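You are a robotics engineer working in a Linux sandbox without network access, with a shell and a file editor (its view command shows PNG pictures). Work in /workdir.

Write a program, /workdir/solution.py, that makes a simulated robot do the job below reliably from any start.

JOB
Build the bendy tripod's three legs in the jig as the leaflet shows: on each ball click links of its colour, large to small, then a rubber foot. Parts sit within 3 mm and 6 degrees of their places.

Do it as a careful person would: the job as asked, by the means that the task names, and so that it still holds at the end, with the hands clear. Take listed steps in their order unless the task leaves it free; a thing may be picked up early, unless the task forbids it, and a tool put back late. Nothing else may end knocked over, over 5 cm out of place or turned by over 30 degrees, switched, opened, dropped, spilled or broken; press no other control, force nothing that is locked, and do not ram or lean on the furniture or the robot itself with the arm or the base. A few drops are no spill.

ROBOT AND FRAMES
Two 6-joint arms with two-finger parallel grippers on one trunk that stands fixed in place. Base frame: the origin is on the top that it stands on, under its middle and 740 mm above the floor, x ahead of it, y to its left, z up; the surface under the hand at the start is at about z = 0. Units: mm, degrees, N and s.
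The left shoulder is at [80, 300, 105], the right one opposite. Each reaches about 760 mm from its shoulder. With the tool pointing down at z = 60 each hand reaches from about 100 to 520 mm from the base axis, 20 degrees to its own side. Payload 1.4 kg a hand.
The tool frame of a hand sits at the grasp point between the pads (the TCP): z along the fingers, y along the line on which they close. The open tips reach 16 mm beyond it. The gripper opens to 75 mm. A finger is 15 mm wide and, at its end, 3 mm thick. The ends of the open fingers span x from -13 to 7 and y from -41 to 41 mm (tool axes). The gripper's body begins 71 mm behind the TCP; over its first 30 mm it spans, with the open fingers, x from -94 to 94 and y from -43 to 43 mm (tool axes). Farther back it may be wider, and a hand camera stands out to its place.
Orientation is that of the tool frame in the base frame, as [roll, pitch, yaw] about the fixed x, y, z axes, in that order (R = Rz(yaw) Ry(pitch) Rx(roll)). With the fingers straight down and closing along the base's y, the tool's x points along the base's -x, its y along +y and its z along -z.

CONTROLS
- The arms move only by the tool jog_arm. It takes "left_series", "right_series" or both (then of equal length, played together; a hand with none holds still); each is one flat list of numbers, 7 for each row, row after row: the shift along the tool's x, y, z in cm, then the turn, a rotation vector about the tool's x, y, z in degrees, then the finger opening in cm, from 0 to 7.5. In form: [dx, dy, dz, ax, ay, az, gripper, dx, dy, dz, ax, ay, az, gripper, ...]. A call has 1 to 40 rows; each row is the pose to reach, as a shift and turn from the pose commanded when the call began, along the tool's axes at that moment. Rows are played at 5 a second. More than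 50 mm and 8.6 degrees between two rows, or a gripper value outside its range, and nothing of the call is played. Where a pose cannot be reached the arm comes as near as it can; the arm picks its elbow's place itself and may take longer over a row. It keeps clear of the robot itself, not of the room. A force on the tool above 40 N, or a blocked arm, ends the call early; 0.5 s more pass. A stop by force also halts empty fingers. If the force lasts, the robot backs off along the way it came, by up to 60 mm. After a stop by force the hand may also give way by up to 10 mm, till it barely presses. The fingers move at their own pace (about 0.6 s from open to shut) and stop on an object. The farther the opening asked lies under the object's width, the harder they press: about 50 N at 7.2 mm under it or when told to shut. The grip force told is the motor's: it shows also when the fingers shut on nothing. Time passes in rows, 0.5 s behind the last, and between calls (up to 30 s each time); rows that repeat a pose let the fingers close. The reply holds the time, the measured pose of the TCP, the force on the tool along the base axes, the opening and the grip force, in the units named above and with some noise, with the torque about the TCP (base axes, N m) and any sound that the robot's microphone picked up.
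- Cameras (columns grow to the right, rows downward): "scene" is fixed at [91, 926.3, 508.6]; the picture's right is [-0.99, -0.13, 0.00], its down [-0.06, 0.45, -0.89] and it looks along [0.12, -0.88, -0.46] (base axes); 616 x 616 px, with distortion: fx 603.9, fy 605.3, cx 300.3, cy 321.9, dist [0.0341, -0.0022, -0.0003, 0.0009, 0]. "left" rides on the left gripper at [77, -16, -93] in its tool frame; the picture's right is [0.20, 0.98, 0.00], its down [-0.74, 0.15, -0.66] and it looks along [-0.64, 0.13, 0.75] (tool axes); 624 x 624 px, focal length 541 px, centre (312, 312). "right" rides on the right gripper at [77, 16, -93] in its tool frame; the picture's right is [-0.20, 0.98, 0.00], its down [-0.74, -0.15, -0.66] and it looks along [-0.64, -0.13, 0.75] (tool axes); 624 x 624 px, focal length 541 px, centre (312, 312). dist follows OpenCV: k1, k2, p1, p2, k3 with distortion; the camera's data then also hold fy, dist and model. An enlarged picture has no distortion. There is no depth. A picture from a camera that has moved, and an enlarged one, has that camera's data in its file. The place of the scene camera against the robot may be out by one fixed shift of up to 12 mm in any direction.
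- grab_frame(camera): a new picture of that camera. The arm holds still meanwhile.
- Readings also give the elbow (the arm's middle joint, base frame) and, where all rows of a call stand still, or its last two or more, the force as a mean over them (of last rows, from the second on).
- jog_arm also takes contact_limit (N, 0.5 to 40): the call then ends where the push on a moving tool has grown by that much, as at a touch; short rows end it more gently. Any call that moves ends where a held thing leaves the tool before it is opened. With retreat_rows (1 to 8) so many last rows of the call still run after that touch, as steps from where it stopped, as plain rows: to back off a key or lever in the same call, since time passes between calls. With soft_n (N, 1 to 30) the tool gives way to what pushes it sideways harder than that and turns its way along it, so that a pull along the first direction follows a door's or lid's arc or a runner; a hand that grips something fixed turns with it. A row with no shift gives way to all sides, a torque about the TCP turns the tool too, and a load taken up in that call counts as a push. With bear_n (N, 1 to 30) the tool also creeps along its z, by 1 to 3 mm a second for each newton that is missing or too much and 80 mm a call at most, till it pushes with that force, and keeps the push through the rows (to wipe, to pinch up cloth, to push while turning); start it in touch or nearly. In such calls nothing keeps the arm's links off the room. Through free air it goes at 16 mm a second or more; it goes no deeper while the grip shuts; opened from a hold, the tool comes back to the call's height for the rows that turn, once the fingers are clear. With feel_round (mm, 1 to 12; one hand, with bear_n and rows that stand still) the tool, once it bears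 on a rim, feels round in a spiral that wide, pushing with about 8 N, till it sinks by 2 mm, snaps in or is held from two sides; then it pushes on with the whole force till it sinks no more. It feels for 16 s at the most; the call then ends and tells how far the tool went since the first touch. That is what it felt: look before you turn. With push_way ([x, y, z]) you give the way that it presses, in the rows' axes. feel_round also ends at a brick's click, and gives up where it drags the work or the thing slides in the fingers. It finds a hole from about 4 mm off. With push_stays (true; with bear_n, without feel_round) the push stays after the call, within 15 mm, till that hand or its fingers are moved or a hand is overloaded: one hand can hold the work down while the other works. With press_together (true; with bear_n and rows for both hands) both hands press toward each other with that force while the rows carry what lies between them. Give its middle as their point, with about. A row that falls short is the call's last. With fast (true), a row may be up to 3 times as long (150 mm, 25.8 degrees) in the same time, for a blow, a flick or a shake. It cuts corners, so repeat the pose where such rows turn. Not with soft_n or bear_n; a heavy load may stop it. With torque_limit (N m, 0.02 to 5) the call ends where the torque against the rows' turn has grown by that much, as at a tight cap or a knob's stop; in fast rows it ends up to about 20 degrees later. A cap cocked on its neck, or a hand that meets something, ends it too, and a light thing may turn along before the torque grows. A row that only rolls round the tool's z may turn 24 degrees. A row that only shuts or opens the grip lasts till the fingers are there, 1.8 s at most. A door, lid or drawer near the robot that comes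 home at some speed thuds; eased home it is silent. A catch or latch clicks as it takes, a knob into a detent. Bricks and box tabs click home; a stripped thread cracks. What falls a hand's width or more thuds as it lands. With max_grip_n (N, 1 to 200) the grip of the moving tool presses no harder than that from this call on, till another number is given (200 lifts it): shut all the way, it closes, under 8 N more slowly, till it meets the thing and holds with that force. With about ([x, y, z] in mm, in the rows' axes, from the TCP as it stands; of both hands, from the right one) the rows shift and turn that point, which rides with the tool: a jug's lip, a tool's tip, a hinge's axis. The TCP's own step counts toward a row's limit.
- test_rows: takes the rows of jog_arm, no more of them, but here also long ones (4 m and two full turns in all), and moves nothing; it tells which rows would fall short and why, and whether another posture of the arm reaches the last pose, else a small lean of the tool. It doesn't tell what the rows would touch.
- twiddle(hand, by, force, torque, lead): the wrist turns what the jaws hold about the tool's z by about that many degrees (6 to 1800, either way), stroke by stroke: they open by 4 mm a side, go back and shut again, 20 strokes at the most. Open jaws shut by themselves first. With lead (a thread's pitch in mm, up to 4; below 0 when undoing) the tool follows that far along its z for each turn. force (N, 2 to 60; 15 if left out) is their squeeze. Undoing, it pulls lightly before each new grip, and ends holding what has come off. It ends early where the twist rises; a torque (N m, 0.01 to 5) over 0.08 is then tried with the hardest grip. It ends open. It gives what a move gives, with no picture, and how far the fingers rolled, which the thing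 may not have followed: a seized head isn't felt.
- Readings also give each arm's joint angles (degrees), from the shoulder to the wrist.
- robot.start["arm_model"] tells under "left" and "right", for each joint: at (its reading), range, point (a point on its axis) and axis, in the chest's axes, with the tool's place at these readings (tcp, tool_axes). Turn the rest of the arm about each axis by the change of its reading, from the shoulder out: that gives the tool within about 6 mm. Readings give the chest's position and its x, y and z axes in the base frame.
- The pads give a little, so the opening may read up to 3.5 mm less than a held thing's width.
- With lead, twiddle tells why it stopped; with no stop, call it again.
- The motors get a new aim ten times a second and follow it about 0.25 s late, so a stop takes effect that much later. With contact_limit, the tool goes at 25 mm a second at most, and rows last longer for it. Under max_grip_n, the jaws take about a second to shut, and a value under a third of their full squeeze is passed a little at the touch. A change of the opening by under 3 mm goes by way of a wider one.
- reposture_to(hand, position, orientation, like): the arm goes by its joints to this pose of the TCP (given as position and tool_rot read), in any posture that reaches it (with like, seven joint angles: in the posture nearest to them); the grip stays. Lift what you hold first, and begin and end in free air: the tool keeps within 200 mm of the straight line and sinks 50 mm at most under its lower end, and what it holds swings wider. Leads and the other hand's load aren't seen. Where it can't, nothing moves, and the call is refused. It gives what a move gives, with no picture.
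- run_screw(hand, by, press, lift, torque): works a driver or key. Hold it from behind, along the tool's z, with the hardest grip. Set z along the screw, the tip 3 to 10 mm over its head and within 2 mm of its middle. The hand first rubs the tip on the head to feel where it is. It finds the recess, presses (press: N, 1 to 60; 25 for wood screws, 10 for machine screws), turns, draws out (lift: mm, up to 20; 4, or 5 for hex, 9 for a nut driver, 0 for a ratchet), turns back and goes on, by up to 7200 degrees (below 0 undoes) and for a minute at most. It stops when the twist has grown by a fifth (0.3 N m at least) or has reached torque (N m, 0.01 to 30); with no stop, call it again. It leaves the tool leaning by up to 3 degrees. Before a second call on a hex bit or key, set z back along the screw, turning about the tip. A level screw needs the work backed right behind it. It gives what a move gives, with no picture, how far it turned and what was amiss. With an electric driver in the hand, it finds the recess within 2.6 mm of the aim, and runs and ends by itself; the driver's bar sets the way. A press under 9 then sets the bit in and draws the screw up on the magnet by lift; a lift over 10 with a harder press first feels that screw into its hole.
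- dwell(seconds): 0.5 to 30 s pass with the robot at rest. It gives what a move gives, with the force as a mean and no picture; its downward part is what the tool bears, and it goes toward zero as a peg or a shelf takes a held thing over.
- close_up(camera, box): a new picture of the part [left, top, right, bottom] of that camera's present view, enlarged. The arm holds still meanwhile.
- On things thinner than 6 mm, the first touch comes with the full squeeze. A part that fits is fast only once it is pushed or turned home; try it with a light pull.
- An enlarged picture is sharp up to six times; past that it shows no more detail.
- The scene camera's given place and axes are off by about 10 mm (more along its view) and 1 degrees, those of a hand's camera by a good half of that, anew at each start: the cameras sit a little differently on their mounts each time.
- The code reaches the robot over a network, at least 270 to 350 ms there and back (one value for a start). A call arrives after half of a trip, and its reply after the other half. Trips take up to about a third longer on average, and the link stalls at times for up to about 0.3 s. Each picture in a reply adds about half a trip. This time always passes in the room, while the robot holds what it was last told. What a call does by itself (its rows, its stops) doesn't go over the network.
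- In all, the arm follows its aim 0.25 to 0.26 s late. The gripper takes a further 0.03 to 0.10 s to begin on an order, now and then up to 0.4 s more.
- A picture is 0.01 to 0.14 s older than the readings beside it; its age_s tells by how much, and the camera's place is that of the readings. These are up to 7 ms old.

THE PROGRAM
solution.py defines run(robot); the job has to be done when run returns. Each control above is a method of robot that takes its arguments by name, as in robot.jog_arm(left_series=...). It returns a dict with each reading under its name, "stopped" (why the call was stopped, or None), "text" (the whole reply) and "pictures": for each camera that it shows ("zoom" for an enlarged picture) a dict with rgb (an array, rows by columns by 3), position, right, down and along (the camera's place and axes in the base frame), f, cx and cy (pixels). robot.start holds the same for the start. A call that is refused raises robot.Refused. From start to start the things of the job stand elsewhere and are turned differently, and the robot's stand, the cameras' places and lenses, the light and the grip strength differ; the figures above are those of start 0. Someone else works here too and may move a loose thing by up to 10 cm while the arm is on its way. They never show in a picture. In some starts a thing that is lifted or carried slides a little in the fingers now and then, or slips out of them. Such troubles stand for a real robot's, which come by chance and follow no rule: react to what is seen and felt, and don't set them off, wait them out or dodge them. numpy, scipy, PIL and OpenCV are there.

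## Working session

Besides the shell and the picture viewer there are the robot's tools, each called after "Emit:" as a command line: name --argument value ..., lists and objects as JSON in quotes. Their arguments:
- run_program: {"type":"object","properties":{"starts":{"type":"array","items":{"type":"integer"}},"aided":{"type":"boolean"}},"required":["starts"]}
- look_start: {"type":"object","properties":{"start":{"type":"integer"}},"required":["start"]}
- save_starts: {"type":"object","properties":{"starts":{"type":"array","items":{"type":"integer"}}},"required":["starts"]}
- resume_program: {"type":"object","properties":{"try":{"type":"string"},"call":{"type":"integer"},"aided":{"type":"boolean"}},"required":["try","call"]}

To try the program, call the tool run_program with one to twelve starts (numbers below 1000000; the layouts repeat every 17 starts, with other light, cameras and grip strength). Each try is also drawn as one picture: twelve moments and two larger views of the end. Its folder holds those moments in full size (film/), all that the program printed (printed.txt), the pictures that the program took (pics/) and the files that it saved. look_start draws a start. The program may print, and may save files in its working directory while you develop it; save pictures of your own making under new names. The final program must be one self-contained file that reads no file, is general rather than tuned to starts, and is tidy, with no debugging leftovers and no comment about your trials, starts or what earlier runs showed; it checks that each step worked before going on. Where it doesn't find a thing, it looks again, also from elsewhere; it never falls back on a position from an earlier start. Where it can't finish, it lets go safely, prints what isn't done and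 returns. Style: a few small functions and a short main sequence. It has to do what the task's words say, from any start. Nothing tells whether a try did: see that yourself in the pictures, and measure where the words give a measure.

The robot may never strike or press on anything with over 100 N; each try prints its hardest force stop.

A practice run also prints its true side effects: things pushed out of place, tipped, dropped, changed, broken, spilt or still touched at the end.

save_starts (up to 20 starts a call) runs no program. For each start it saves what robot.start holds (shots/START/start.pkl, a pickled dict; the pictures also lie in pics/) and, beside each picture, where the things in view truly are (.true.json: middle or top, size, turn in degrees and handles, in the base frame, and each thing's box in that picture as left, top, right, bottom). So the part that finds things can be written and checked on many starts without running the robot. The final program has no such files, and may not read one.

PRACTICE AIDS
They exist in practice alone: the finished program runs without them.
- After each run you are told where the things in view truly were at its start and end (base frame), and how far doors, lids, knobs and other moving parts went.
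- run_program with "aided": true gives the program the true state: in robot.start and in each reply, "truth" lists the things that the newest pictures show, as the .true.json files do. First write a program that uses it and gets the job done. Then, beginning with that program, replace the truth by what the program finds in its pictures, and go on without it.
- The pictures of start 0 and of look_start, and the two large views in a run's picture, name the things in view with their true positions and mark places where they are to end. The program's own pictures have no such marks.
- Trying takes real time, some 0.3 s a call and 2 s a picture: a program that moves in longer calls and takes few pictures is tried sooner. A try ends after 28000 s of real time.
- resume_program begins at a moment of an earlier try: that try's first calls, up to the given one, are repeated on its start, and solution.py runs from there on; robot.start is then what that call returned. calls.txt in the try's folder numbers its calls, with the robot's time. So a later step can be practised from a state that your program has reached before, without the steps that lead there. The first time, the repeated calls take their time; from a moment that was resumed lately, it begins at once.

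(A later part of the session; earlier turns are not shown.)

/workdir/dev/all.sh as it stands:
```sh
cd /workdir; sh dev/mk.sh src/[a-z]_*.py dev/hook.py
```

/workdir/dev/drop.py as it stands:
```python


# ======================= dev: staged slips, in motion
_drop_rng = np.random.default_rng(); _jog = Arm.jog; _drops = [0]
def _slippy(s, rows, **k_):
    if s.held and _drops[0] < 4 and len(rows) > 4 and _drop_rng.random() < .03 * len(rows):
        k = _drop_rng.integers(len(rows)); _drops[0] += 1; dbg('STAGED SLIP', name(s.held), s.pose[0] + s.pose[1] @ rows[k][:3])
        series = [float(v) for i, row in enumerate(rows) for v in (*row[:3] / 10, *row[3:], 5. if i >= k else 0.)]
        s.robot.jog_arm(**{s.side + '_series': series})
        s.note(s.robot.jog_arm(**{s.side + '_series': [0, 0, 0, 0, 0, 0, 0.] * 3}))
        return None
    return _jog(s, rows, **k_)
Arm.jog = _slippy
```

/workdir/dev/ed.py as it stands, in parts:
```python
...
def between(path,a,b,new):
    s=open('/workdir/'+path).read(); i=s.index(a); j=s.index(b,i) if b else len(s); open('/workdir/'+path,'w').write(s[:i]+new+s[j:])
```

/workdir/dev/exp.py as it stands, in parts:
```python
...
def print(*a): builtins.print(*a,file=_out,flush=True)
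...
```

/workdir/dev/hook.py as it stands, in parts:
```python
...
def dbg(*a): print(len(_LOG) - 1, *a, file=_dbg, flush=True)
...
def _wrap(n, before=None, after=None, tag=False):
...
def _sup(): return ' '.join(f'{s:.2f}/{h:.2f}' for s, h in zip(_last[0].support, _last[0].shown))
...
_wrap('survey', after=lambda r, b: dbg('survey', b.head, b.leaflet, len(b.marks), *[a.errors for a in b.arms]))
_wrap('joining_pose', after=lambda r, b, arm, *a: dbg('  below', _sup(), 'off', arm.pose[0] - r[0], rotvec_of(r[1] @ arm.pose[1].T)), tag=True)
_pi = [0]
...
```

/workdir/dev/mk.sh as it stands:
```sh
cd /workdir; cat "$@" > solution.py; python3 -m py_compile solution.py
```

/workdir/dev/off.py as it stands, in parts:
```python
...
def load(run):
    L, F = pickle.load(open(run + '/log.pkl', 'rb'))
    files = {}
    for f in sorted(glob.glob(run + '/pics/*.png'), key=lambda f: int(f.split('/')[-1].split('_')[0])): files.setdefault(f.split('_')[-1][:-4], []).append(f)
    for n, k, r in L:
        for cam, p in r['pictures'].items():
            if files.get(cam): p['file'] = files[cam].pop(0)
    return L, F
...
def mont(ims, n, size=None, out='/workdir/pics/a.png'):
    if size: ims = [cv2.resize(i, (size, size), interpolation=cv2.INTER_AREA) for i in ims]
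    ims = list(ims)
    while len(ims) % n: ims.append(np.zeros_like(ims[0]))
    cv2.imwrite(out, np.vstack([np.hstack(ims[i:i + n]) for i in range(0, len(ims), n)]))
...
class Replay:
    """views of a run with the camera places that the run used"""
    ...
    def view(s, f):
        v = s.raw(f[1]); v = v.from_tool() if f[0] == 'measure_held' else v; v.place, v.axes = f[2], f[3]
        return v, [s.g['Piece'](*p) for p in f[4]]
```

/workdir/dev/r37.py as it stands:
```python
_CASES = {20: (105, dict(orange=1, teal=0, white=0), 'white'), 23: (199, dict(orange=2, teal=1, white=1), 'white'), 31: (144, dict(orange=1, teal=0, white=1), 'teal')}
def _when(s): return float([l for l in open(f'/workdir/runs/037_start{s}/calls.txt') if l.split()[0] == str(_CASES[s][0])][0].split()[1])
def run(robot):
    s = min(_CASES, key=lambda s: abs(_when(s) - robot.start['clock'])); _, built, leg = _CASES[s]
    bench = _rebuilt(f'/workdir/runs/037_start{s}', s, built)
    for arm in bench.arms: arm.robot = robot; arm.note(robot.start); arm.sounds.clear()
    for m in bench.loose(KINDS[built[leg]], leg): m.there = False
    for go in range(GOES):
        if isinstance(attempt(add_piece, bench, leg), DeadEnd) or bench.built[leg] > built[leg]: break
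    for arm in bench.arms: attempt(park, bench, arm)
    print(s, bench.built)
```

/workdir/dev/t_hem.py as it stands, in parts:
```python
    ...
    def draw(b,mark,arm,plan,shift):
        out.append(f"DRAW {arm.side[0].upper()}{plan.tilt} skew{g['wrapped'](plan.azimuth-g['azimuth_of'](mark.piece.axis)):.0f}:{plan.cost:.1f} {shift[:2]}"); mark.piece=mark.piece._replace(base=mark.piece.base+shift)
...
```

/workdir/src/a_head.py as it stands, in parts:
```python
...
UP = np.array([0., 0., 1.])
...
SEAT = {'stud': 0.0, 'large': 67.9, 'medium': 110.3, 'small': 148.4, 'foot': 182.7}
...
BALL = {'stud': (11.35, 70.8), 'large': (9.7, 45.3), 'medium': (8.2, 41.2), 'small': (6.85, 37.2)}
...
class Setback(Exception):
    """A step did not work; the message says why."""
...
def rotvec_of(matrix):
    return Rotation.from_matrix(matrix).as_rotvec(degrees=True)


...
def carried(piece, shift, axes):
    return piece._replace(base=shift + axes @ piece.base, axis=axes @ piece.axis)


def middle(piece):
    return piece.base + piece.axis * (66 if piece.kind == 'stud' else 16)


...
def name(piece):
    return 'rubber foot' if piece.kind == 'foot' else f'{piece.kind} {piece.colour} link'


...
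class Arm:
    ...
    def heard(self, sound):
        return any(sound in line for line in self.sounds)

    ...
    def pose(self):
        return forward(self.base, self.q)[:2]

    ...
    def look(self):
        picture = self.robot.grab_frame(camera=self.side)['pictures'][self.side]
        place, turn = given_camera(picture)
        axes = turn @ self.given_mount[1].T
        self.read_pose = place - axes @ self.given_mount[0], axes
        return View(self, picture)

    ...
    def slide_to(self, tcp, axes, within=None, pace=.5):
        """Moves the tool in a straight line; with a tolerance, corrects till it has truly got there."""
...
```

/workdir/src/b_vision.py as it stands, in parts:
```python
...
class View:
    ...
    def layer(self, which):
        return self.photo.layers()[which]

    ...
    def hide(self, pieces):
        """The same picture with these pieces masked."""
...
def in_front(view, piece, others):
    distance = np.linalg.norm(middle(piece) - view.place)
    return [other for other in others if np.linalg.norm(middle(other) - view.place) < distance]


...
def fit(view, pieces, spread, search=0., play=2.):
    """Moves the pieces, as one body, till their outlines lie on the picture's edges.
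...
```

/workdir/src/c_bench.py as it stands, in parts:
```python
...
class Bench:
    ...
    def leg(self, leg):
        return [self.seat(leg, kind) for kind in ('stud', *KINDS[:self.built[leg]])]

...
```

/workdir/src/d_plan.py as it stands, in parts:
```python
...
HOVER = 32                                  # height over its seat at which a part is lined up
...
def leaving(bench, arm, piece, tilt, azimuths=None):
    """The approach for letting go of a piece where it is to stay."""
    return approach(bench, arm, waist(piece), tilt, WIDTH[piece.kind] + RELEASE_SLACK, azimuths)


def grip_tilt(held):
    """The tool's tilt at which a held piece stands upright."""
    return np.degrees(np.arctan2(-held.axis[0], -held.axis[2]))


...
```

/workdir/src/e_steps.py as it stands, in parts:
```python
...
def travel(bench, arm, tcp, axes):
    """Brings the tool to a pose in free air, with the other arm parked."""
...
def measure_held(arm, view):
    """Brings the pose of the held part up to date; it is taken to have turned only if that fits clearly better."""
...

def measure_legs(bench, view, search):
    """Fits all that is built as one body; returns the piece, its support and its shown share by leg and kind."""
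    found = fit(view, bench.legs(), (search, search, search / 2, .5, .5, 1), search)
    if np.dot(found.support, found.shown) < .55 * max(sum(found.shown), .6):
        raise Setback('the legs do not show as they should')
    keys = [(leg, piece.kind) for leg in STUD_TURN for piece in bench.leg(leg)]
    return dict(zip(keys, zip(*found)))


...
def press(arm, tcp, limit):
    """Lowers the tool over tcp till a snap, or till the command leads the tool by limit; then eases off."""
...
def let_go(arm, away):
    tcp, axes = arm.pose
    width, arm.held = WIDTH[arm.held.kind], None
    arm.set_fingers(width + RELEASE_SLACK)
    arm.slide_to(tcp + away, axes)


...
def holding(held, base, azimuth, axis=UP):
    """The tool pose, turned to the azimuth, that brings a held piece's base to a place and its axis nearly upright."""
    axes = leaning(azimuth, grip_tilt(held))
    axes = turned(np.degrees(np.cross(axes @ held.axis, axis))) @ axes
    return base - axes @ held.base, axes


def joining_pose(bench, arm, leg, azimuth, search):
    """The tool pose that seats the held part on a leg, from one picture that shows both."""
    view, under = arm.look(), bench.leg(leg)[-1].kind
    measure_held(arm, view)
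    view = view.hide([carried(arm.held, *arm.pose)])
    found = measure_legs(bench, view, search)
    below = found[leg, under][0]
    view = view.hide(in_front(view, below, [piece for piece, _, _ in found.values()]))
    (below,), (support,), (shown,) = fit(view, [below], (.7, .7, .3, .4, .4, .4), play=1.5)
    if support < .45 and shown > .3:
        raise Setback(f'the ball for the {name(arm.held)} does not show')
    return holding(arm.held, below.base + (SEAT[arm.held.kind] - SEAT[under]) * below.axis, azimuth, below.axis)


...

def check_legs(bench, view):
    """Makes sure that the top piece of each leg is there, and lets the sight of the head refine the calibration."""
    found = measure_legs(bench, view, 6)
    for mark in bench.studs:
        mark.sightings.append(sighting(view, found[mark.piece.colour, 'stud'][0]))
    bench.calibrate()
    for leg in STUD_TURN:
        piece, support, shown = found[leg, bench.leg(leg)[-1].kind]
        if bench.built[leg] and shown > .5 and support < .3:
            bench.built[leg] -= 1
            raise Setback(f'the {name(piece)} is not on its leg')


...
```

Emit:
resume_program --try "037_start20" --call 105 --aided true

```text
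start 20: the program ran to its end; ended at 254 s after 30 calls; force stops 0; side effects: none; picture: runs/042_start20/film.png
truly, at the start (base frame, mm): large orange link middle [247.0, 439.0, 27.0], turned -174.0 degrees; medium orange link middle [220.0, -46.0, 25.0], turned -68.0 degrees; small orange link middle [245.0, 242.0, 22.0], turned 49.0 degrees; rubber foot middle [453.0, -78.0, 15.0], turned 58.0 degrees; large teal link middle [321.0, -128.0, 27.0], turned 41.0 degrees; medium teal link middle [113.0, 446.0, 25.0], turned 164.0 degrees; rubber foot middle [147.0, 396.0, 15.0], turned 23.0 degrees; large white link middle [351.0, 208.0, 27.0], turned -73.0 degrees; medium white link middle [123.0, 20.0, 25.0], turned -2.0 degrees; small white link middle [347.0, 80.0, 22.0], turned -66.0 degrees; rubber foot middle [176.0, 286.0, 15.0], turned -51.0 degrees; leaflet middle [538.0, 216.0, 133.0], turned -85.0 degrees; bendy tripod head middle [229.0, 130.0, 46.0], turned -90.0 degrees
truly, at the end (base frame, mm): large orange link middle [260.0, 130.0, 95.0], turned 113.0 degrees; medium orange link middle [220.0, -46.0, 25.0], turned -68.0 degrees; small orange link middle [245.0, 242.0, 22.0], turned 49.0 degrees; rubber foot middle [453.0, -78.0, 15.0], turned 58.0 degrees; large teal link middle [321.0, -128.0, 27.0], turned 41.0 degrees; medium teal link middle [113.0, 446.0, 25.0], turned 164.0 degrees; rubber foot middle [147.0, 396.0, 15.0], turned 23.0 degrees; large white link middle [132.0, 229.0, 14.0], turned 179.0 degrees; medium white link middle [123.0, 20.0, 25.0], turned -2.0 degrees; small white link middle [347.0, 80.0, 22.0], turned -66.0 degrees; rubber foot middle [176.0, 286.0, 15.0], turned -51.0 degrees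; bendy tripod head middle [229.0, 130.0, 46.0], turned -90.0 degrees; leaflet middle [538.0, 216.0, 133.0], turned -85.0 degrees; dive filter middle [272.0, -795.0, 35.0], turned -90.0 degrees
Setback: the large white link is out of reach.
20 {'orange': 1, 'teal': 0, 'white': 0}
```

Emit:
resume_program --try "037_start23" --call 199 --aided true

```text
start 23: the program ran to its end; ended at 590 s after 148 calls; force stops 0; side effects: none; picture: runs/043_start23/film.png
truly, at the start (base frame, mm): large orange link middle [324.0, 281.0, 27.0], turned -57.0 degrees; medium orange link middle [436.0, 46.0, 25.0], turned -86.0 degrees; small orange link middle [221.0, -59.0, 22.0], turned -54.0 degrees; rubber foot middle [467.0, -275.0, 15.0], turned 35.0 degrees; large teal link middle [305.0, -331.0, 27.0], turned -134.0 degrees; medium teal link middle [340.0, -66.0, 25.0], turned 95.0 degrees; small teal link middle [395.0, 102.0, 22.0], turned 122.0 degrees; rubber foot middle [327.0, 165.0, 15.0], turned 55.0 degrees; large white link middle [118.0, -11.0, 27.0], turned 54.0 degrees; medium white link middle [228.0, -143.0, 25.0], turned 110.0 degrees; small white link middle [196.0, 128.0, 22.0], turned 43.0 degrees; rubber foot middle [157.0, 197.0, 15.0], turned 2.0 degrees; leaflet middle [571.0, 105.0, 133.0], turned -92.0 degrees; bendy tripod head middle [279.0, 30.0, 46.0], turned -90.0 degrees
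truly, at the end (base frame, mm): large orange link middle [310.0, 31.0, 95.0], turned -99.0 degrees; medium orange link middle [310.0, 31.0, 135.0], turned -99.0 degrees; small orange link middle [221.0, -59.0, 22.0], turned -54.0 degrees; rubber foot middle [467.0, -275.0, 15.0], turned 35.0 degrees; large teal link middle [264.0, 57.0, 95.0], turned -5.0 degrees; medium teal link middle [340.0, -66.0, 25.0], turned 95.0 degrees; small teal link middle [395.0, 102.0, 22.0], turned 122.0 degrees; rubber foot middle [327.0, 165.0, 15.0], turned 55.0 degrees; large white link middle [264.0, 4.0, 95.0], turned 24.0 degrees; medium white link middle [264.0, 4.0, 135.0], turned -128.0 degrees; small white link middle [196.0, 128.0, 22.0], turned 43.0 degrees; rubber foot middle [157.0, 197.0, 15.0], turned 2.0 degrees; bendy tripod head middle [279.0, 30.0, 46.0], turned -90.0 degrees
Setback: the left arm was held up.
Setback: a part has been moved.
23 {'orange': 2, 'teal': 1, 'white': 2}
```

Emit:
resume_program --try "037_start31" --call 144 --aided true

```text
start 31: the program ran to its end; ended at 1103 s after 540 calls; force stops 0; side effects: tri teal large is still touched; picture: runs/044_start31/film.png
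truly, at the start (base frame, mm): large orange link middle [224.0, 318.0, 27.0], turned -105.0 degrees; medium orange link middle [185.0, 216.0, 25.0], turned 92.0 degrees; small orange link middle [292.0, 532.0, 22.0], turned 0.0 degrees; rubber foot middle [133.0, 42.0, 15.0], turned 149.0 degrees; large teal link middle [340.0, 3.0, 27.0], turned -124.0 degrees; medium teal link middle [294.0, 367.0, 25.0], turned 103.0 degrees; small teal link middle [424.0, 54.0, 22.0], turned -103.0 degrees; rubber foot middle [365.0, 285.0, 15.0], turned -93.0 degrees; large white link middle [307.0, 484.0, 27.0], turned 174.0 degrees; medium white link middle [411.0, 211.0, 25.0], turned -30.0 degrees; small white link middle [197.0, -54.0, 22.0], turned -49.0 degrees; rubber foot middle [148.0, 104.0, 15.0], turned 29.0 degrees; leaflet middle [588.0, 197.0, 133.0], turned -94.0 degrees; bendy tripod head middle [279.0, 130.0, 46.0], turned -90.0 degrees
truly, at the end (base frame, mm): large orange link middle [311.0, 130.0, 95.0], turned -163.0 degrees; medium orange link middle [185.0, 216.0, 25.0], turned 92.0 degrees; small orange link middle [292.0, 532.0, 22.0], turned 0.0 degrees; rubber foot middle [133.0, 42.0, 15.0], turned 149.0 degrees; large teal link middle [186.0, 402.0, 238.0], turned -46.0 degrees; medium teal link middle [294.0, 367.0, 25.0], turned 103.0 degrees; rubber foot middle [365.0, 285.0, 15.0], turned -93.0 degrees; large white link middle [264.0, 103.0, 95.0], turned 109.0 degrees; small white link middle [197.0, -54.0, 22.0], turned -49.0 degrees; rubber foot middle [137.0, 104.0, 15.0], turned 72.0 degrees; bendy tripod head middle [280.0, 130.0, 46.0], turned -90.0 degrees
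Setback: the large teal link has gone from its place.
Setback: the legs do not show as they should.
Setback: the legs do not show as they should.
Setback: the legs do not show as they should.
Setback: the legs do not show as they should.
Setback: the legs do not show as they should.
Setback: the legs do not show as they should.
Setback: the legs do not show as they should.
Setback: the legs do not show as they should.
31 {'orange': 1, 'teal': 0, 'white': 1}
```

```bash
cd /workdir && cp keep/final2.py solution.py && cut -c1-230 runs/044_start31/dbg.txt | head -60; echo; cut -c1-200 runs/043_start23/dbg.txt | head -40
```

```text
0 SEARCH ('large', 'teal')
57   found [] others [('small teal link', array([ 98.3, 182. ,   0. ]), np.float64(0.59))]
57 SEARCH ('large', 'teal')
113   found [] others [('small teal link', array([ 98.3, 182. ,   0. ]), np.float64(0.59))]
113 SEARCH ('large', 'teal')
169   found [(array([ 96.1, 187.2,   0. ]), array([0., 0., 1.]), np.float64(0.62))] others []
169 PICK large teal link [ 96.1 187.2   0. ]  right 38 clock 535.2
173   SETBACK in measure_part the large teal link has gone from its place 0.45/1.00
175   SETBACK in close_in the large teal link has gone from its place 
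175   SETBACK in pick the large teal link has gone from its place 
175 SEARCH ('large', 'teal')
234   found [(array([ 83.9, 175.8,  20.7]), array([ 0.6,  0.8, -0.2]), np.float64(0.55))] others []
234 DRAW large teal link [ 83.9 175.8  20.7] [ 0.6  0.8 -0.2] right 38 129.85154192431082 2.594888013343303 [-22.4 -61.    0. ]
238   measure True [ 84.3 178.9  19. ] 0.89/1.00 [-19.7 -21.1]
240   measure True [ 85.1 179.   18.8] 0.95/1.00 [-18.9 -21. ]
242   closed in aside 0.0 skew 77 cost 2.6
247   drawn [(array([ 64.9, 119.2,  20.7]), array([ 0.7,  0.7, -0.2]), np.float64(0.82))]
247 PICK large teal link [ 64.9 119.2  20.7] [ 0.7  0.7 -0.2] left 12 clock 681.4
252   measure True [ 63.5 114.4  15.4] 0.97/1.00 [-18.5 -25.6]
255   measure True [ 60.3 113.9  13.9] 0.95/1.00 [-21.7 -26.1]
256   closed in aside 0.0 skew -180 cost 3.2
260   held [-13.5   0.9   9.7] tilt -90.7 side -1.2 0.94/1.00 w 31.7 world [ 69.2 120.2  88. ] [38.  41.1] ([89.0, 144.0, 88.0], 103)
260 DOWN (array([164., 596.,   0.]), Approach(cost=np.float64(0.0), tilt=np.float64(4.2767078704226975), azimuth=np.float64(65.38821516731913), axes=array([[-0.4, -0.9,  0. ],
       [-0.9,  0.4,  0.1],
       [-0.1,  0. , -1. ]]), away=array([-2.1, -4.6, 67.8]))) tilt -90.7232921295773 4.2767078704226975
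263   held [-13.7   0.8   9.8] tilt -91.0 side -1.0 0.95/1.00 w 31.7 world [168.3 602.   89.4] [-23.  -52.2] ([162.0, 564.0, 93.0], 95)
265   press from [-1.2 -1.   7.3]
273   press False end [-0.4  0.3 -5.3] z [ -3.1  -5.6  -8.7 -11.4 -12.9 -13.2 -13.3 -12.9] fz [1 0 1 1 0 4 7 6 2]
275 PICK large teal link [168.4 605.7  20.7] [-0.4 -0.9 -0.2] left 45 clock 734.4
278   measure True [163.4 599.1  20.4] 0.94/1.00 [ 5.4 35.1]
281   measure True [163.8 600.9  20. ] 0.99/1.00 [ 5.8 36.9]
282   closed in aside 0.0 skew -180 cost 0.0
286   held [-12.8   0.2  17.5] tilt -57.9 side 0.6 0.94/1.00 w 31.7 world [143.4 560.3  74.5] [-21.7 -51.5] ([138.0, 525.0, 69.0], 103)
286 DOWN (array([140., 548.,   0.]), Approach(cost=np.float64(7.661763543644806), tilt=np.float64(-40.0), azimuth=np.float64(-31.709678087414034), axes=array([[-0.7,  0.5, -0.5],
       [ 0.4,  0.9,  0.3],
       [ 0.6,  0. , -0.8]]), away=array([ 37.2, -23. ,  52.1]))) tilt -57.87512767822648 -40.0
289   held [-12.8   0.1  17.4] tilt -57.9 side 0.6 0.92/1.00 w 31.7 world [181.8 521.2  62.4] [-15.1   9.7] ([176.0, 516.0, 94.0], 20)
292   press from [0.3 1.6 7.6]
300   press False end [-0.9  1.3 -4.6] z [ -1.7  -4.3  -7.3 -10.4 -11.8 -12.  -12.3 -11.9] fz [0 1 0 0 0 2 4 5 0]
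302 PICK large teal link [140. 548.   0.]  left 27 clock 774.0
306   measure True [145.1 543.8  -1.2] 0.98/1.00 [-4.9 12.8]
309   measure True [145.7 545.2  -2.1] 0.99/1.00 [-4.3 14.2]
310   closed in aside -0.0 skew 66 cost 0.0
314   held [ 3.2  0.6 21.8] tilt 26.4 side -0.5 0.94/1.00 w 31.7 world [133.6 518.1  63.8] [ 0.3 -0.9] ([138.0, 505.0, 93.0], 0)
314 CLICK teal
317   held [ 3.4  0.7 21.7] tilt 26.1 side -0.7 0.94/1.00 w 31.7 world [262.9 153.7 103.5] [-0.3 -0. ] ([263.0, 153.0, 135.0], 1)
317   legs 0.68/0.43 0.83/0.29 0.94/1.00 0.67/0.50 0.91/0.56 [312.4 129.7  -3.3] [-0.8  0.2] [([311.0, 130.0, 95.0], 0), ([264.0, 103.0, 95.0], 0)]
317   below 0.97/1.00 off [-1.8 -3.  39.8] [-0.7 -0.6 -0.9]
320   held [ 3.3  0.6 21.8] tilt 25.8 side -0.5 0.92/1.00 w 31.7 world [265.6 155.5  89.2] [-0.9  0.9] ([265.0, 154.0, 120.0], 1)
320   SETBACK in measure_legs the legs do not show as they should 0.48/0.23 0.86/0.03 0.48/0.84 0.55/0.48 0.24/0.49
320   SETBACK in joining_pose the legs do not show as they should 
321   SETBACK in click_on the legs do not show as they should 
321 DOWN (array([404., 380.,   0.]), Approach(cost=np.float64(0.020653899357836476), tilt=np.float64(25.771310919679248), azimuth=np.float64(11.484846937085392), axes=array([[-0.9, -0.2,  0.4],
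       [-0.2,  1. ,  0.1],
       [-0.4,  0. , -0.9]]), away=array([-29. ,  -5.9,  61.2]))) tilt 25.771310919679248 25.771310919679248
324   held [ 3.   0.7 22. ] tilt 25.6 side -0.7 0.89/1.00 w 31.7 world [374.3 375.6  71.8] [ 0.2 -0.7] ([374.0, 367.0, 103.0], 1)
327   press from [-1.2  0.2  4.8]
334   press False end [ 3.2  0.5 -4.7] z [ -1.2  -3.6  -6.9  -9.3  -9.9 -10.1 -10. ] fz [1 0 0 0 0 1 2 1]
336 PICK large teal link [404. 380.   0.]  left 27 clock 825.4
338   measure True [405.8 380.9  -2.7] 0.98/1.00 [-0.2  7.9]

0 SEARCH ('medium', 'white')
57   found [(array([ 125.5, -216.1,   18.2]), array([-0.4, -0.9, -0.2]), np.float64(0.65))] others []
57 PICK medium white link [ 125.5 -216.1   18.2] [-0.4 -0.9 -0.2] right -32 clock 429.6
59   measure True [ 127.1 -215.1   21.2] 0.97/1.00 [10.1 22.9]
63   measure True [ 127.4 -215.1   21.2] 0.95/1.00 [10.4 22.9]
64   closed in aside 0.0 skew 162 cost 9.4
68   held [-9.9 -0.2  0.5] tilt -138.3 side 1.8 0.95/1.00 w 27.7 world [ 155.9 -190.4   85.2] [-39.7 -37.8] ([140.0, -207.0, 75.0], 101)
68 DOWN (array([ 284., -172.,    0.]), Approach(cost=np.float64(4.30448367155347), tilt=np.float64(-40.0), azimuth=np.float64(-65.3620280146459), axes=array([[-0.3,  0.9, -0.3],
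       [ 0.7,  0.4,  0.6],
       [ 0.6,  0. , -0.8]]), away=array([ 18.2, -39.7,  52.1]))) tilt -138.28033648347576 -40.0
71   held [-10.2  -0.1   1. ] tilt -138.0 side 1.4 0.94/1.00 w 27.6 world [ 308.7 -224.7   77.2] [-22.   52.3] ([299.0, -203.0, 72.0], 92)
75   press from [-0.5  0.5  5.3]
79   press False end [0.2 2.3 3.9] z [-1.1 -1.5 -2.2 -1.4] fz [0 0 2 2 0]
81 PICK medium white link [ 288.4 -181.7   18.2] [-0.4  0.9 -0.2] left 45 clock 471.7
85   measure True [ 278.5 -178.7   20.5] 0.96/1.00 [  3.5 -22.7]
89   measure True [ 280.9 -178.8   19.4] 0.99/1.00 [  5.9 -22.8]
90   closed in aside 0.0 skew -162 cost 4.1
94   held [-13.8   0.6  18.6] tilt -58.9 side -1.9 0.94/1.00 w 27.1 world [ 254.6 -147.8   79. ] [-38.9  39.6] ([243.0, -130.0, 72.0], 105)
94 DOWN (array([ 92., 116.,   0.]), Approach(cost=np.float64(7.661763543644876), tilt=np.float64(-40.0), azimuth=np.float64(-174.16961383186117), axes=array([[ 0.8,  0.1,  0.6],
       [ 0.1, -1. ,  0.1],
       [ 0.6,  0. , -0.8]]), away=array([-43.5,  -4.4,  52.1]))) tilt -58.903255518699964 -40.0
99 DOWN (array([236., 188.,   0.]), Approach(cost=np.float64(7.0992635436448275), tilt=np.float64(-40.0), azimuth=np.float64(59.476521999961975), axes=array([[-0.4, -0.9, -0.3],
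       [-0.7,  0.5, -0.6],
       [ 0.6,  0. , -0.8]]), away=array([22.2, 37.7, 52.1]))) tilt -58.903255518699964 -40.0
103   held [-14.2   0.7  19.3] tilt -58.9 side -2.2 0.89/1.00 w 27.1 world [258.7 231.7  58.2] [ -7.7 -17.2] ([256.0, 224.0, 81.0], 20)
106   press from [-0.7 -0.2  5.6]
111   press False end [ 0.2 -0.8  0.6] z [-2.9 -4.7 -5.  -5.2 -5. ] fz [-1  1  1  2  3  1]
113 PICK medium white link [236. 188.   0.]  right 22 clock 536.5
117   SETBACK in close_in a part has been moved 
117   SETBACK in pick a part has been moved 
117 PICK medium white link [239.4 201.6   0. ]  right 22 clock 547.4
119   measure True [238.4 198.7   1.1] 0.93/1.00 [-1.6 -0.3]
123   measure True [239.4 199.6  -0.5] 0.93/1.00 [-0.6  0.6]
125   closed in aside 0.0 skew 71 cost 0.0
129   held [ 3.3 -0.2 21.6] tilt 20.8 side -0.4 0.96/1.00 w 27.7 world [232.1 177.7  67. ] [-0.1 -1.2] ([233.0, 177.0, 91.0], 0)
129 CLICK white
132   held [ 3.3 -0.3 21.7] tilt 20.6 side -0.2 0.96/1.00 w 27.7 world [261.6  -0.4 140.4] [0.  0.5] ([261.0, 1.0, 164.0], 2)
132   legs 0.69/0.22 0.97/0.35 0.72/0.13 0.82/0.52 0.90/0.92 0.88/0.50 0.73/0.93 [309.8  30.5   0.2] [ 0.7 -0.1] [([310.0, 30.0, 135.0], 0), ([263.0, 57.0, 95.0], 0), ([264.0, 3.0, 95.0], 0)]
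132   below 0.88/0.93 off [-2.6 -2.8 28.6] [0.8 0.8 0.5]
136   held [ 3.5 -0.2 21.3] tilt 20.4 side -0.3 0.94/1.00 w 27.7 world [263.5   2.9 135.3] [ 1.  -0.3] ([264.0, 4.0, 159.0], 2)
```

View /workdir/runs/044_start31/film.png

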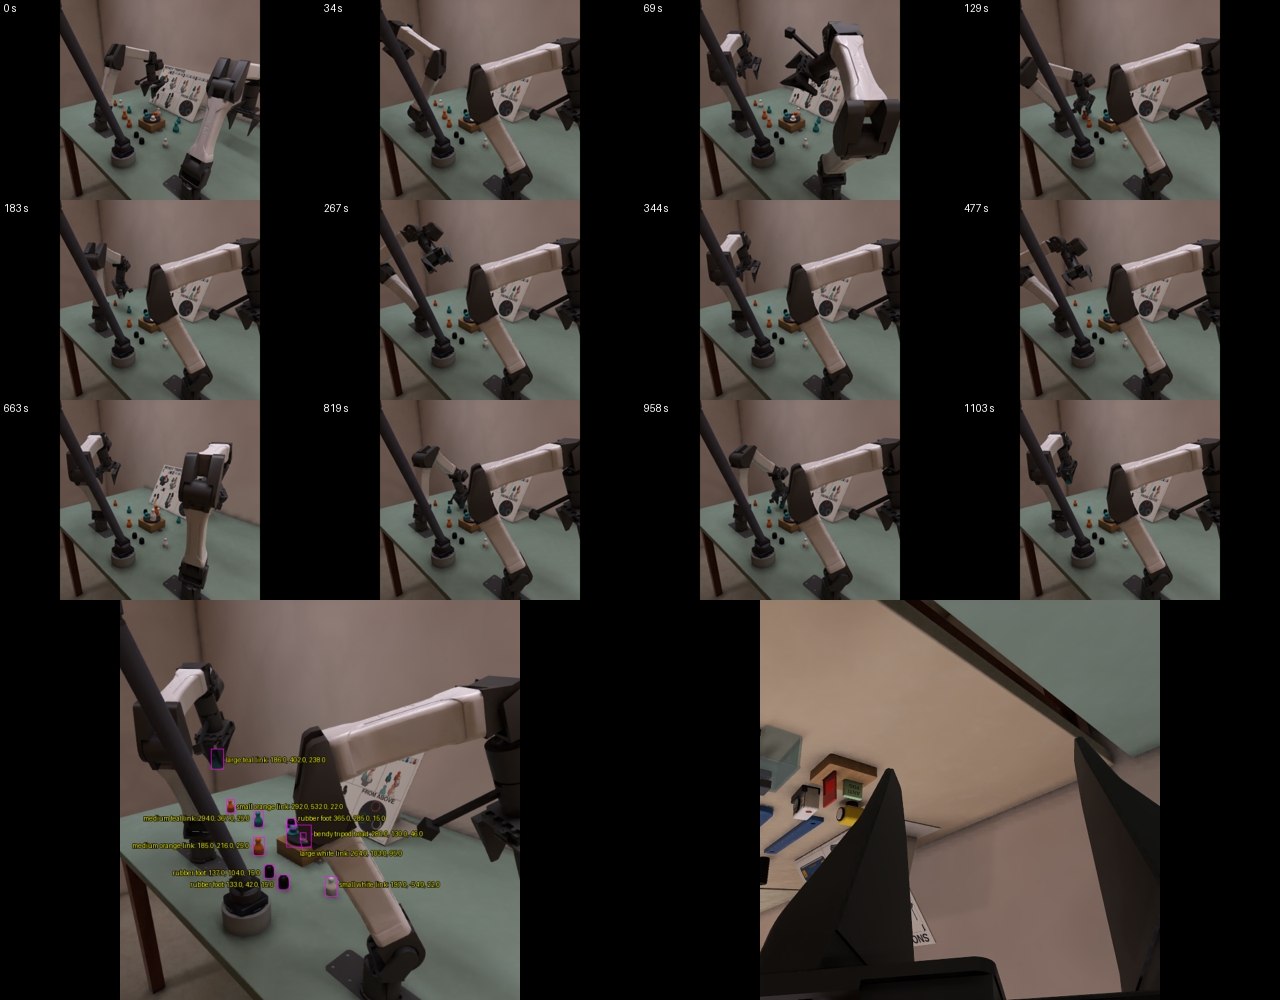

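```bash
cd /workdir && export OMP_NUM_THREADS=1 && grep -n "legs \|SETBACK in measure_legs\|below" runs/044_start31/dbg.txt | cut -c1-150 | head -30; cat > /tmp/v.py <<'EOF'
import sys; sys.path.insert(0,'/workdir/dev'); from off import *
g=src('a_head','b_vision','c_bench','d_plan','e_steps')
L,F=load('runs/044_start31')
fs=[f for f in F if f[0]=='measure_legs'][:4]
for f in fs: print(f[1], [ (p[0],p[1],p[2].round(1)) for p in f[4]][:1], np.round(f[5],2))
import os
files=sorted(glob.glob('runs/044_start31/pics/*.png'),key=lambda f:int(f.split('/')[-1].split('_')[0])); print(len(files), sum(x[0]=='grab_frame' for x in L), files[:5])
EOF
python3 /tmp/v.py
```

```text
47:317   legs 0.68/0.43 0.83/0.29 0.94/1.00 0.67/0.50 0.91/0.56 [312.4 129.7  -3.3] [-0.8  0.2] [([311.0, 130.0, 95.0], 0), ([264.0, 103.0, 95.0], 0)]
48:317   below 0.97/1.00 off [-1.8 -3.  39.8] [-0.7 -0.6 -0.9]
50:320   SETBACK in measure_legs the legs do not show as they should 0.48/0.23 0.86/0.03 0.48/0.84 0.55/0.48 0.24/0.49
51:320   SETBACK in joining_pose the legs do not show as they should 
52:321   SETBACK in click_on the legs do not show as they should 
66:349   legs 0.78/0.40 0.82/0.31 0.93/1.00 0.69/0.50 0.84/0.47 [313.2 130.5  -3. ] [-0.8  0.4] [([311.0, 130.0, 95.0], 0), ([264.0, 103.0, 95.0], 0)]
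67:349   below 0.98/1.00 off [-5.1 -6.  36.7] [-0.9 -0.6 -0. ]
69:351   SETBACK in measure_legs the legs do not show as they should 0.86/0.09 1.00/0.01 0.52/0.81 0.50/0.44 0.20/0.44
70:351   SETBACK in joining_pose the legs do not show as they should 
71:352   SETBACK in click_on the legs do not show as they should 
85:382   legs 0.63/0.44 0.79/0.33 0.90/1.00 0.62/0.51 0.87/0.52 [312.7 130.1  -2.6] [-0.9  0.2] [([311.0, 130.0, 95.0], 0), ([264.0, 103.0, 95.0], 0)]
86:382   below 0.94/1.00 off [-3.2 -6.3 39.1] [-0.4  0.2  0.1]
88:386   SETBACK in measure_legs the legs do not show as they should 0.75/0.23 0.45/0.03 0.51/0.83 0.50/0.46 0.32/0.41
89:386   SETBACK in joining_pose the legs do not show as they should 
90:387   SETBACK in click_on the legs do not show as they should 
104:413   legs 0.64/0.40 0.72/0.31 0.90/1.00 0.63/0.50 0.92/0.49 [313.6 130.7  -2.4] [-1.   0.3] [([311.0, 130.0, 95.0], 0), ([264.0, 103.0, 95.0], 0)
105:413   below 0.96/1.00 off [-3.3 -5.8 37.7] [-0.6 -0.4  0.3]
107:415   SETBACK in measure_legs the legs do not show as they should 0.75/0.22 0.68/0.03 0.51/0.84 0.51/0.50 0.38/0.47
108:415   SETBACK in joining_pose the legs do not show as they should 
109:416   SETBACK in click_on the legs do not show as they should 
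123:445   legs 0.64/0.39 0.80/0.30 0.91/1.00 0.68/0.50 0.87/0.46 [313.5 130.9  -2.1] [-1.   0.5] [([311.0, 130.0, 95.0], 0), ([264.0, 103.0, 95.0], 0)
124:445   below 0.97/1.00 off [-4.4 -6.1 35.8] [-0.9 -0.3  0.1]
126:447   SETBACK in measure_legs the legs do not show as they should 0.57/0.25 0.78/0.03 0.50/0.86 0.48/0.49 0.40/0.43
127:447   SETBACK in joining_pose the legs do not show as they should 
128:448   SETBACK in click_on the legs do not show as they should 
142:474   legs 0.62/0.43 0.80/0.34 0.93/1.00 0.63/0.51 0.91/0.52 [313.  130.3  -2. ] [-1.   0.3] [([311.0, 130.0, 95.0], 0), ([264.0, 103.0, 95.0], 0)
143:474   below 0.98/1.00 off [-2.2 -7.4 38.4] [-0.7 -0.1  0.2]
145:477   SETBACK in measure_legs the legs do not show as they should 0.65/0.22 0.67/0.02 0.59/0.83 0.57/0.48 0.35/0.41
146:477   SETBACK in joining_pose the legs do not show as they should 
147:478   SETBACK in click_on the legs do not show as they should 
317 [('stud', 'orange', array([312.4, 129.7,  -3.3]))] [0.7 0.8 0.9 0.7 0.9]
320 [('stud', 'orange', array([310.7, 126.6,  -3.7]))] [0.5 0.9 0.5 0.6 0.2]
349 [('stud', 'orange', array([313.2, 130.5,  -3. ]))] [0.8 0.8 0.9 0.7 0.8]
351 [('stud', 'orange', array([311. , 125.6,  -2.7]))] [0.9 1.  0.5 0.5 0.2]
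164 164 ['runs/044_start31/pics/177_left.png', 'runs/044_start31/pics/179_left.png', 'runs/044_start31/pics/181_left.png', 'runs/044_start31/pics/183_left.png', 'runs/044_start31/pics/186_left.png']
```

```bash
cd /workdir && export OMP_NUM_THREADS=1 && cat > /tmp/v.py <<'EOF'
import sys; sys.path.insert(0,'/workdir/dev'); from off import *
g=src('a_head','b_vision','c_bench','d_plan','e_steps')
L,F=pickle.load(open('runs/044_start31/log.pkl','rb'))
files=sorted(glob.glob('runs/044_start31/pics/*.png'),key=lambda f:int(f.split('/')[-1].split('_')[0]))
G=[x for x in L if x[0]=='grab_frame']
for x,f in zip(G,files): x[2]['pictures'][x[1]['camera']]['file']=f
R=Replay.__new__(Replay); R.g=g; R.L=L; R.F=F; R.robot=types.SimpleNamespace(start=pickle.load(open('shots/31/start.pkl','rb'))); R.arms={k:g['Arm'](R.robot,k) for k in('left','right')}
for k in R.arms: R.raw(next(i for i,x in enumerate(L) if x[0]=='grab_frame' and x[1]['camera']==k)).layer('image')
fs=[f for f in F if f[0]=='measure_legs'][:2]; ims=[]
for f in fs:
    v,P=R.view(f); ims.append(draw(g,v,P))
v,_=R.view(fs[1]); P0=R.view(fs[0])[1]; v,P=R.view(fs[1])
for s in (3,6,12):
  for nm,Q in (('first',P0),('second',P)):
    r=g['fit'](v,Q,(s,s,s/2,.5,.5,1),s); print(s,nm,r.pieces[0].base,np.round(r.support,2),np.round(r.shown,2))
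mont(ims,2)
EOF
python3 /tmp/v.py
```

```text
3 first [313.6 130.6  -3.2] [0.6 0.5 0.9 0.6 0.8] [0.5 0.7 1.  0.5 0.6]
3 second [313.6 127.5  -3.5] [0.5 0.5 0.8 0.5 0.6] [0.5 0.7 1.  0.5 0.6]
6 first [313.6 130.6  -3.2] [0.6 0.5 0.9 0.6 0.8] [0.5 0.7 1.  0.5 0.6]
6 second [313.1 129.   -2.9] [0.6 0.6 0.8 0.3 0.6] [0.5 0.7 1.  0.5 0.6]
12 first [313.6 130.6  -3.2] [0.6 0.5 0.9 0.6 0.8] [0.5 0.7 1.  0.5 0.6]
12 second [313.1 129.   -2.9] [0.6 0.6 0.8 0.3 0.6] [0.5 0.7 1.  0.5 0.6]
```

View /workdir/pics/a.png

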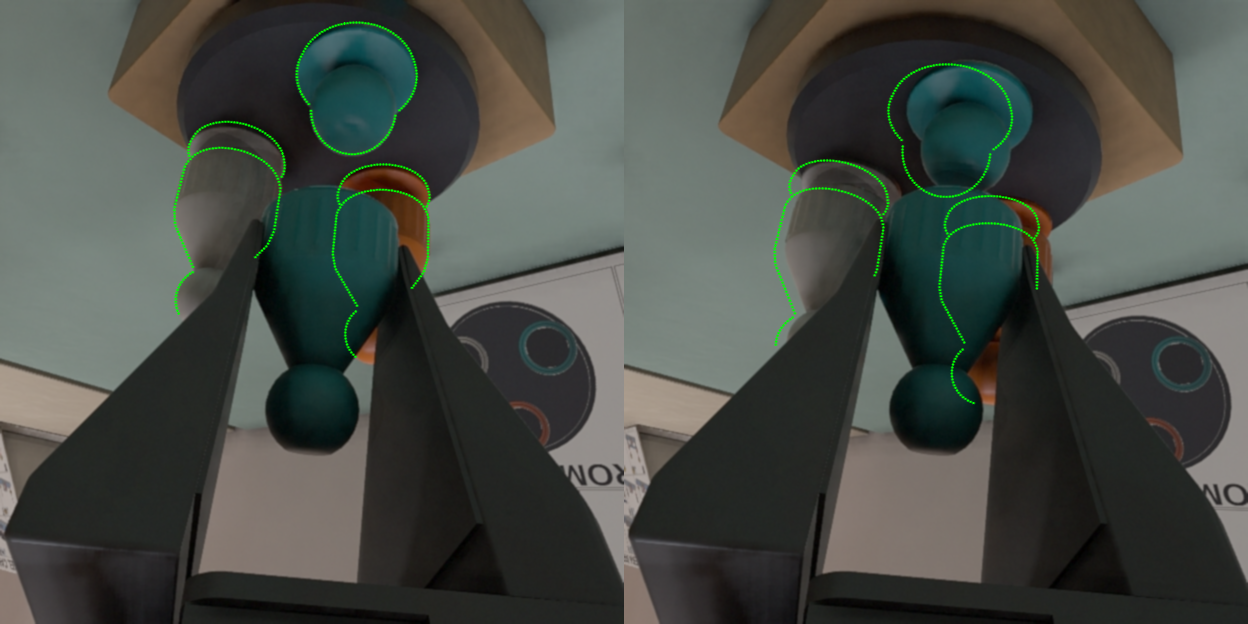

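```bash
cd /workdir && export OMP_NUM_THREADS=1 && python3 - <<'EOF'
import sys; sys.path.insert(0,'dev'); from ed import *
f='src/e_steps.py'
between(f,'def measure_legs','    if np.dot(found.support','''def measure_legs(bench, view, shift, search):
    """Fits all that is built as one body, which last seemed to stand off its place by shift.

    Returns the piece, its support and its shown share by leg and kind.
    """
    legs = [piece._replace(base=piece.base + shift) for piece in bench.legs()]
    found = fit(view, legs, (search, search, search / 2, .5, .5, 1), search)
''')
between(f,'def joining_pose','def check_legs','''def measure_joint(bench, arm, leg, shift, search):
    """Measures the held part and the top piece of a leg in one picture; returns the latter."""
    view = arm.look()
    measure_held(arm, view)
    view = view.hide([carried(arm.held, *arm.pose)])
    found = measure_legs(bench, view, shift, search)
    below = found[leg, bench.leg(leg)[-1].kind][0]
    view = view.hide(in_front(view, below, [piece for piece, _, _ in found.values()]))
    (below,), (support,), (shown,) = fit(view, [below], (.7, .7, .3, .4, .4, .4), play=1.5)
    if support < .45 and shown > .3:
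        raise Setback(f'the ball for the {name(arm.held)} does not show')
    return below


def click_on(bench, arm, leg):
    """Lines the held part up with the ball on top of a leg, presses it on and lets go."""
    seat, top, shift = bench.seat(leg, arm.held.kind), bench.leg(leg)[-1], np.zeros(3)
    plan = leaving(bench, arm, seat, grip_tilt(arm.held))
    if plan.cost == np.inf:
        raise Setback(f'the {arm.side} arm cannot bring the {name(seat)} to its ball')
    tcp, axes = holding(arm.held, seat.base, plan.azimuth)
    travel(bench, arm, tcp + HOVER * UP, axes)
    arm.sounds.clear()
    rise = SEAT[seat.kind] - SEAT[top.kind]
    try:
        for search, gap in ((12, 12), (3, 2.5)):
            below = measure_joint(bench, arm, leg, shift, search)
            shift = middle(below) - middle(top)
            tcp, axes = holding(arm.held, below.base + rise * below.axis, plan.azimuth, below.axis)
            arm.slide_to(tcp + (sum(BALL[top.kind]) - rise + gap) * UP, axes, 1.5)
        press(arm, tcp, 36)
    finally:
        if arm.held and arm.heard('snap'):
            bench.built[leg] += 1
            let_go(arm, plan.away)
        else:
            arm.slide_to(tcp + HOVER * UP, axes)
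    if arm.held:
        raise Setback(f'the {name(seat)} did not snap on')
    check_legs(bench, arm.look(), shift)


''')
sub(f,'def check_legs(bench, view):','def check_legs(bench, view, shift):','measure_legs(bench, view, 6)','measure_legs(bench, view, shift, 6)')
sub('dev/hook.py',"_wrap('joining_pose', after=lambda r, b, arm, *a: dbg('  below', _sup(), 'off', arm.pose[0] - r[0], rotvec_of(r[1] @ arm.pose[1].T)), tag=True)",
"_wrap('measure_joint', after=lambda r, b, arm, leg, *a: dbg('  below', _sup(), 'shift', middle(r) - middle(b.leg(leg)[-1]), np.degrees(r.axis[:2])), tag=True)")
EOF
diff keep/src_final2/e_steps.py src/e_steps.py | head -120; sh dev/mk.sh src/[a-z]_*.py dev/resume.py dev/r37.py dev/hook.py
```

```text
90,92c90,96
< def measure_legs(bench, view, search):
<     """Fits all that is built as one body; returns the piece, its support and its shown share by leg and kind."""
<     found = fit(view, bench.legs(), (search, search, search / 2, .5, .5, 1), search)
---
> def measure_legs(bench, view, shift, search):
>     """Fits all that is built as one body, which last seemed to stand off its place by shift.
> 
>     Returns the piece, its support and its shown share by leg and kind.
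>     """
>     legs = [piece._replace(base=piece.base + shift) for piece in bench.legs()]
>     found = fit(view, legs, (search, search, search / 2, .5, .5, 1), search)
185a190
>     bench.bad_spots.append(spot)
193a199
>     bench.bad_spots.pop()
205,207c211,213
< def joining_pose(bench, arm, leg, azimuth, search):
<     """The tool pose that seats the held part on a leg, from one picture that shows both."""
<     view, under = arm.look(), bench.leg(leg)[-1].kind
---
> def measure_joint(bench, arm, leg, shift, search):
>     """Measures the held part and the top piece of a leg in one picture; returns the latter."""
>     view = arm.look()
210,211c216,217
<     found = measure_legs(bench, view, search)
<     below = found[leg, under][0]
---
>     found = measure_legs(bench, view, shift, search)
>     below = found[leg, bench.leg(leg)[-1].kind][0]
216c222
<     return holding(arm.held, below.base + (SEAT[arm.held.kind] - SEAT[under]) * below.axis, azimuth, below.axis)
---
>     return below
221c227
<     seat, under = bench.seat(leg, arm.held.kind), bench.leg(leg)[-1].kind
---
>     seat, top, shift = bench.seat(leg, arm.held.kind), bench.leg(leg)[-1], np.zeros(3)
227a234
>     rise = SEAT[seat.kind] - SEAT[top.kind]
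230,231c237,240
<             tcp, axes = joining_pose(bench, arm, leg, plan.azimuth, search)
<             arm.slide_to(tcp + (SEAT[under] + sum(BALL[under]) - SEAT[seat.kind] + gap) * UP, axes, 1.5)
---
>             below = measure_joint(bench, arm, leg, shift, search)
>             shift = middle(below) - middle(top)
>             tcp, axes = holding(arm.held, below.base + rise * below.axis, plan.azimuth, below.axis)
>             arm.slide_to(tcp + (sum(BALL[top.kind]) - rise + gap) * UP, axes, 1.5)
241c250
<     check_legs(bench, arm.look())
---
>     check_legs(bench, arm.look(), shift)
244c253
< def check_legs(bench, view):
---
> def check_legs(bench, view, shift):
246c255
<     found = measure_legs(bench, view, 6)
---
>     found = measure_legs(bench, view, shift, 6)
317,318c326,328
<             if arm.held:
<                 attempt(set_down, bench, arm, arm, BEST_TILT)
---
>             for _ in range(4):
>                 if arm.held:
>                     attempt(set_down, bench, arm, arm, BEST_TILT)
```

Emit:
resume_program --try "037_start31" --call 144 --aided true

```text
start 31: the program ran to its end; ended at 637 s after 226 calls; force stops 0; side effects: none; picture: runs/045_start31/film.png
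truly, at the start (base frame, mm): large orange link middle [224.0, 318.0, 27.0], turned -105.0 degrees; medium orange link middle [185.0, 216.0, 25.0], turned 92.0 degrees; small orange link middle [292.0, 532.0, 22.0], turned 0.0 degrees; rubber foot middle [133.0, 42.0, 15.0], turned 149.0 degrees; large teal link middle [340.0, 3.0, 27.0], turned -124.0 degrees; medium teal link middle [294.0, 367.0, 25.0], turned 103.0 degrees; small teal link middle [424.0, 54.0, 22.0], turned -103.0 degrees; rubber foot middle [365.0, 285.0, 15.0], turned -93.0 degrees; large white link middle [307.0, 484.0, 27.0], turned 174.0 degrees; medium white link middle [411.0, 211.0, 25.0], turned -30.0 degrees; small white link middle [197.0, -54.0, 22.0], turned -49.0 degrees; rubber foot middle [148.0, 104.0, 15.0], turned 29.0 degrees; leaflet middle [588.0, 197.0, 133.0], turned -94.0 degrees; bendy tripod head middle [279.0, 130.0, 46.0], turned -90.0 degrees
truly, at the end (base frame, mm): large orange link middle [310.0, 130.0, 95.0], turned -164.0 degrees; medium orange link middle [185.0, 216.0, 25.0], turned 92.0 degrees; small orange link middle [292.0, 532.0, 22.0], turned 0.0 degrees; rubber foot middle [133.0, 42.0, 15.0], turned 149.0 degrees; large teal link middle [264.0, 157.0, 95.0], turned -109.0 degrees; medium teal link middle [294.0, 367.0, 25.0], turned 103.0 degrees; small teal link middle [424.0, 54.0, 22.0], turned -103.0 degrees; large white link middle [264.0, 103.0, 95.0], turned 108.0 degrees; medium white link middle [411.0, 211.0, 25.0], turned -30.0 degrees; small white link middle [197.0, -54.0, 22.0], turned -49.0 degrees; rubber foot middle [137.0, 104.0, 15.0], turned 72.0 degrees; bendy tripod head middle [279.0, 130.0, 46.0], turned -90.0 degrees
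Setback: the large teal link has gone from its place.
31 {'orange': 1, 'teal': 1, 'white': 1}
```

```bash
cd /workdir && cp keep/final2.py solution.py; cut -c1-200 runs/045_start31/dbg.txt | grep -v "^  *\[" | tail -32
```

```text
149   closed in aside 0.0 skew -180 cost 3.4
153   held [-12.3   0.8   9.9] tilt -90.5 side -0.9 0.96/1.00 w 31.8 world [ 68.3 126.9  87.3] [39.  40.2] ([88.0, 149.0, 86.0], 103)
153 DOWN (array([164., 596.,   0.]), Approach(cost=np.float64(0.0), tilt=np.float64(4.52628027069494), azimuth=np.float64(65.62804265867393), axes=array([[-0.4, -0.9,  0. ],
156   held [-12.5   0.8  10.1] tilt -90.7 side -0.7 0.94/1.00 w 31.8 world [167.2 601.4  92.4] [-23.1 -52.2] ([160.0, 565.0, 94.0], 95)
158   press from [-0.5  0.7  6.9]
165   press False end [-0.8 -0.3 -3.4] z [ -2.5  -4.1  -8.  -10.3 -10.6 -10.7 -10.2] fz [1 0 0 0 0 3 4 0]
167 PICK large teal link [168.4 605.7  20.7] [-0.4 -0.9 -0.2] left 45 clock 548.2
170   measure True [168.  596.5  20.3] 0.92/1.00 [ 7.  32.5]
174   measure True [169.4 597.9  20.1] 0.98/1.00 [ 8.4 33.9]
175   closed in aside 0.0 skew -180 cost 0.0
179   held [-12.8   0.3  14.6] tilt -57.8 side -0.2 0.93/1.00 w 31.8 world [148.6 554.4  76. ] [-24.5 -50.2] ([141.0, 521.0, 70.0], 103)
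179 DOWN (array([140., 548.,   0.]), Approach(cost=np.float64(7.661763543644785), tilt=np.float64(-40.0), azimuth=np.float64(-31.42351170434077), axes=array([[-0.7,  0.5, -0.5],
183   held [-12.7   0.3  14.5] tilt -57.8 side -0.3 0.96/1.00 w 31.8 world [182.5 522.   60.8] [-14.6   9.4] ([177.0, 517.0, 91.0], 19)
185   press from [ 0.4 -0.2  8.3]
192   press False end [-0.8 -0.  -2.7] z [ -1.9  -5.4  -7.8 -10.9 -11.  -11.1 -11. ] fz [ 0 -1  0  0  1  2  2  0]
194 PICK large teal link [140. 548.   0.]  left 27 clock 587.6
198   measure True [145.6 540.1  -0.6] 0.98/1.00 [-3.4 10.1]
202   measure True [146.2 541.5  -1.2] 0.98/1.00 [-2.8 11.5]
203   closed in aside 0.0 skew 66 cost 0.0
207   held [ 2.1  0.7 22. ] tilt 26.8 side -0.7 0.93/1.00 w 31.8 world [136.  517.2  63.8] [ 0.7 -0.6] ([139.0, 507.0, 93.0], 0)
207 CLICK teal
211   held [ 2.3  0.7 21.9] tilt 26.4 side -0.9 0.95/1.00 w 31.8 world [260.8 151.2  97.7] [-0.3  0.3] ([261.0, 149.0, 128.0], 1)
211   legs 0.73/0.41 0.87/0.31 0.91/1.00 0.71/0.49 0.90/0.44 [311.2 130.9  -2.7] [-0.4  0. ] [([311.0, 130.0, 95.0], 0), ([264.0, 103.0, 95.0], 0)]
211   below 0.96/1.00 shift [ 2.7  5.3 -3.1] [-0.4  0.6]
213   held [ 2.3  0.7 21.8] tilt 26.3 side -1.0 0.94/1.00 w 31.8 world [263.4 157.   90.4] [-0.6  0.4] ([263.0, 154.0, 121.0], 1)
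213   legs 0.64/0.26 0.78/0.10 0.90/0.86 0.62/0.44 0.93/0.41 [312.3 131.2  -3.2] [-0.6  0. ] [([311.0, 130.0, 95.0], 0), ([264.0, 103.0, 95.0], 0)]
213   below 0.97/0.86 shift [ 3.7  5.8 -3.7] [-0.7  0.2]
215   press from [ 0.8  0.2 17. ]
221    !! None ['heard: snap']
222   press True end [-1.   0.1  1.2] z [ -3.6  -7.4  -9.8 -12.7 -15.  -15.8 -15.7] fz [1 1 1 1 0 2 3 2]
225   legs 0.42/0.20 0.95/0.70 0.91/0.51 0.81/1.00 0.60/0.42 0.84/0.75 [311.7 133.   -2.6] [-0.3 -0.2] [([310.0, 130.0, 95.0], 0), ([264.0, 157.0, 95.0], 0), ([264.0, 103.0, 95.0], 0)]
226 mem 249 cpu 62 clock 636.8
```

```bash
cd /workdir && sh dev/mk.sh src/[a-z]_*.py dev/hook.py dev/drop.py && echo ok
```

```text
ok
```

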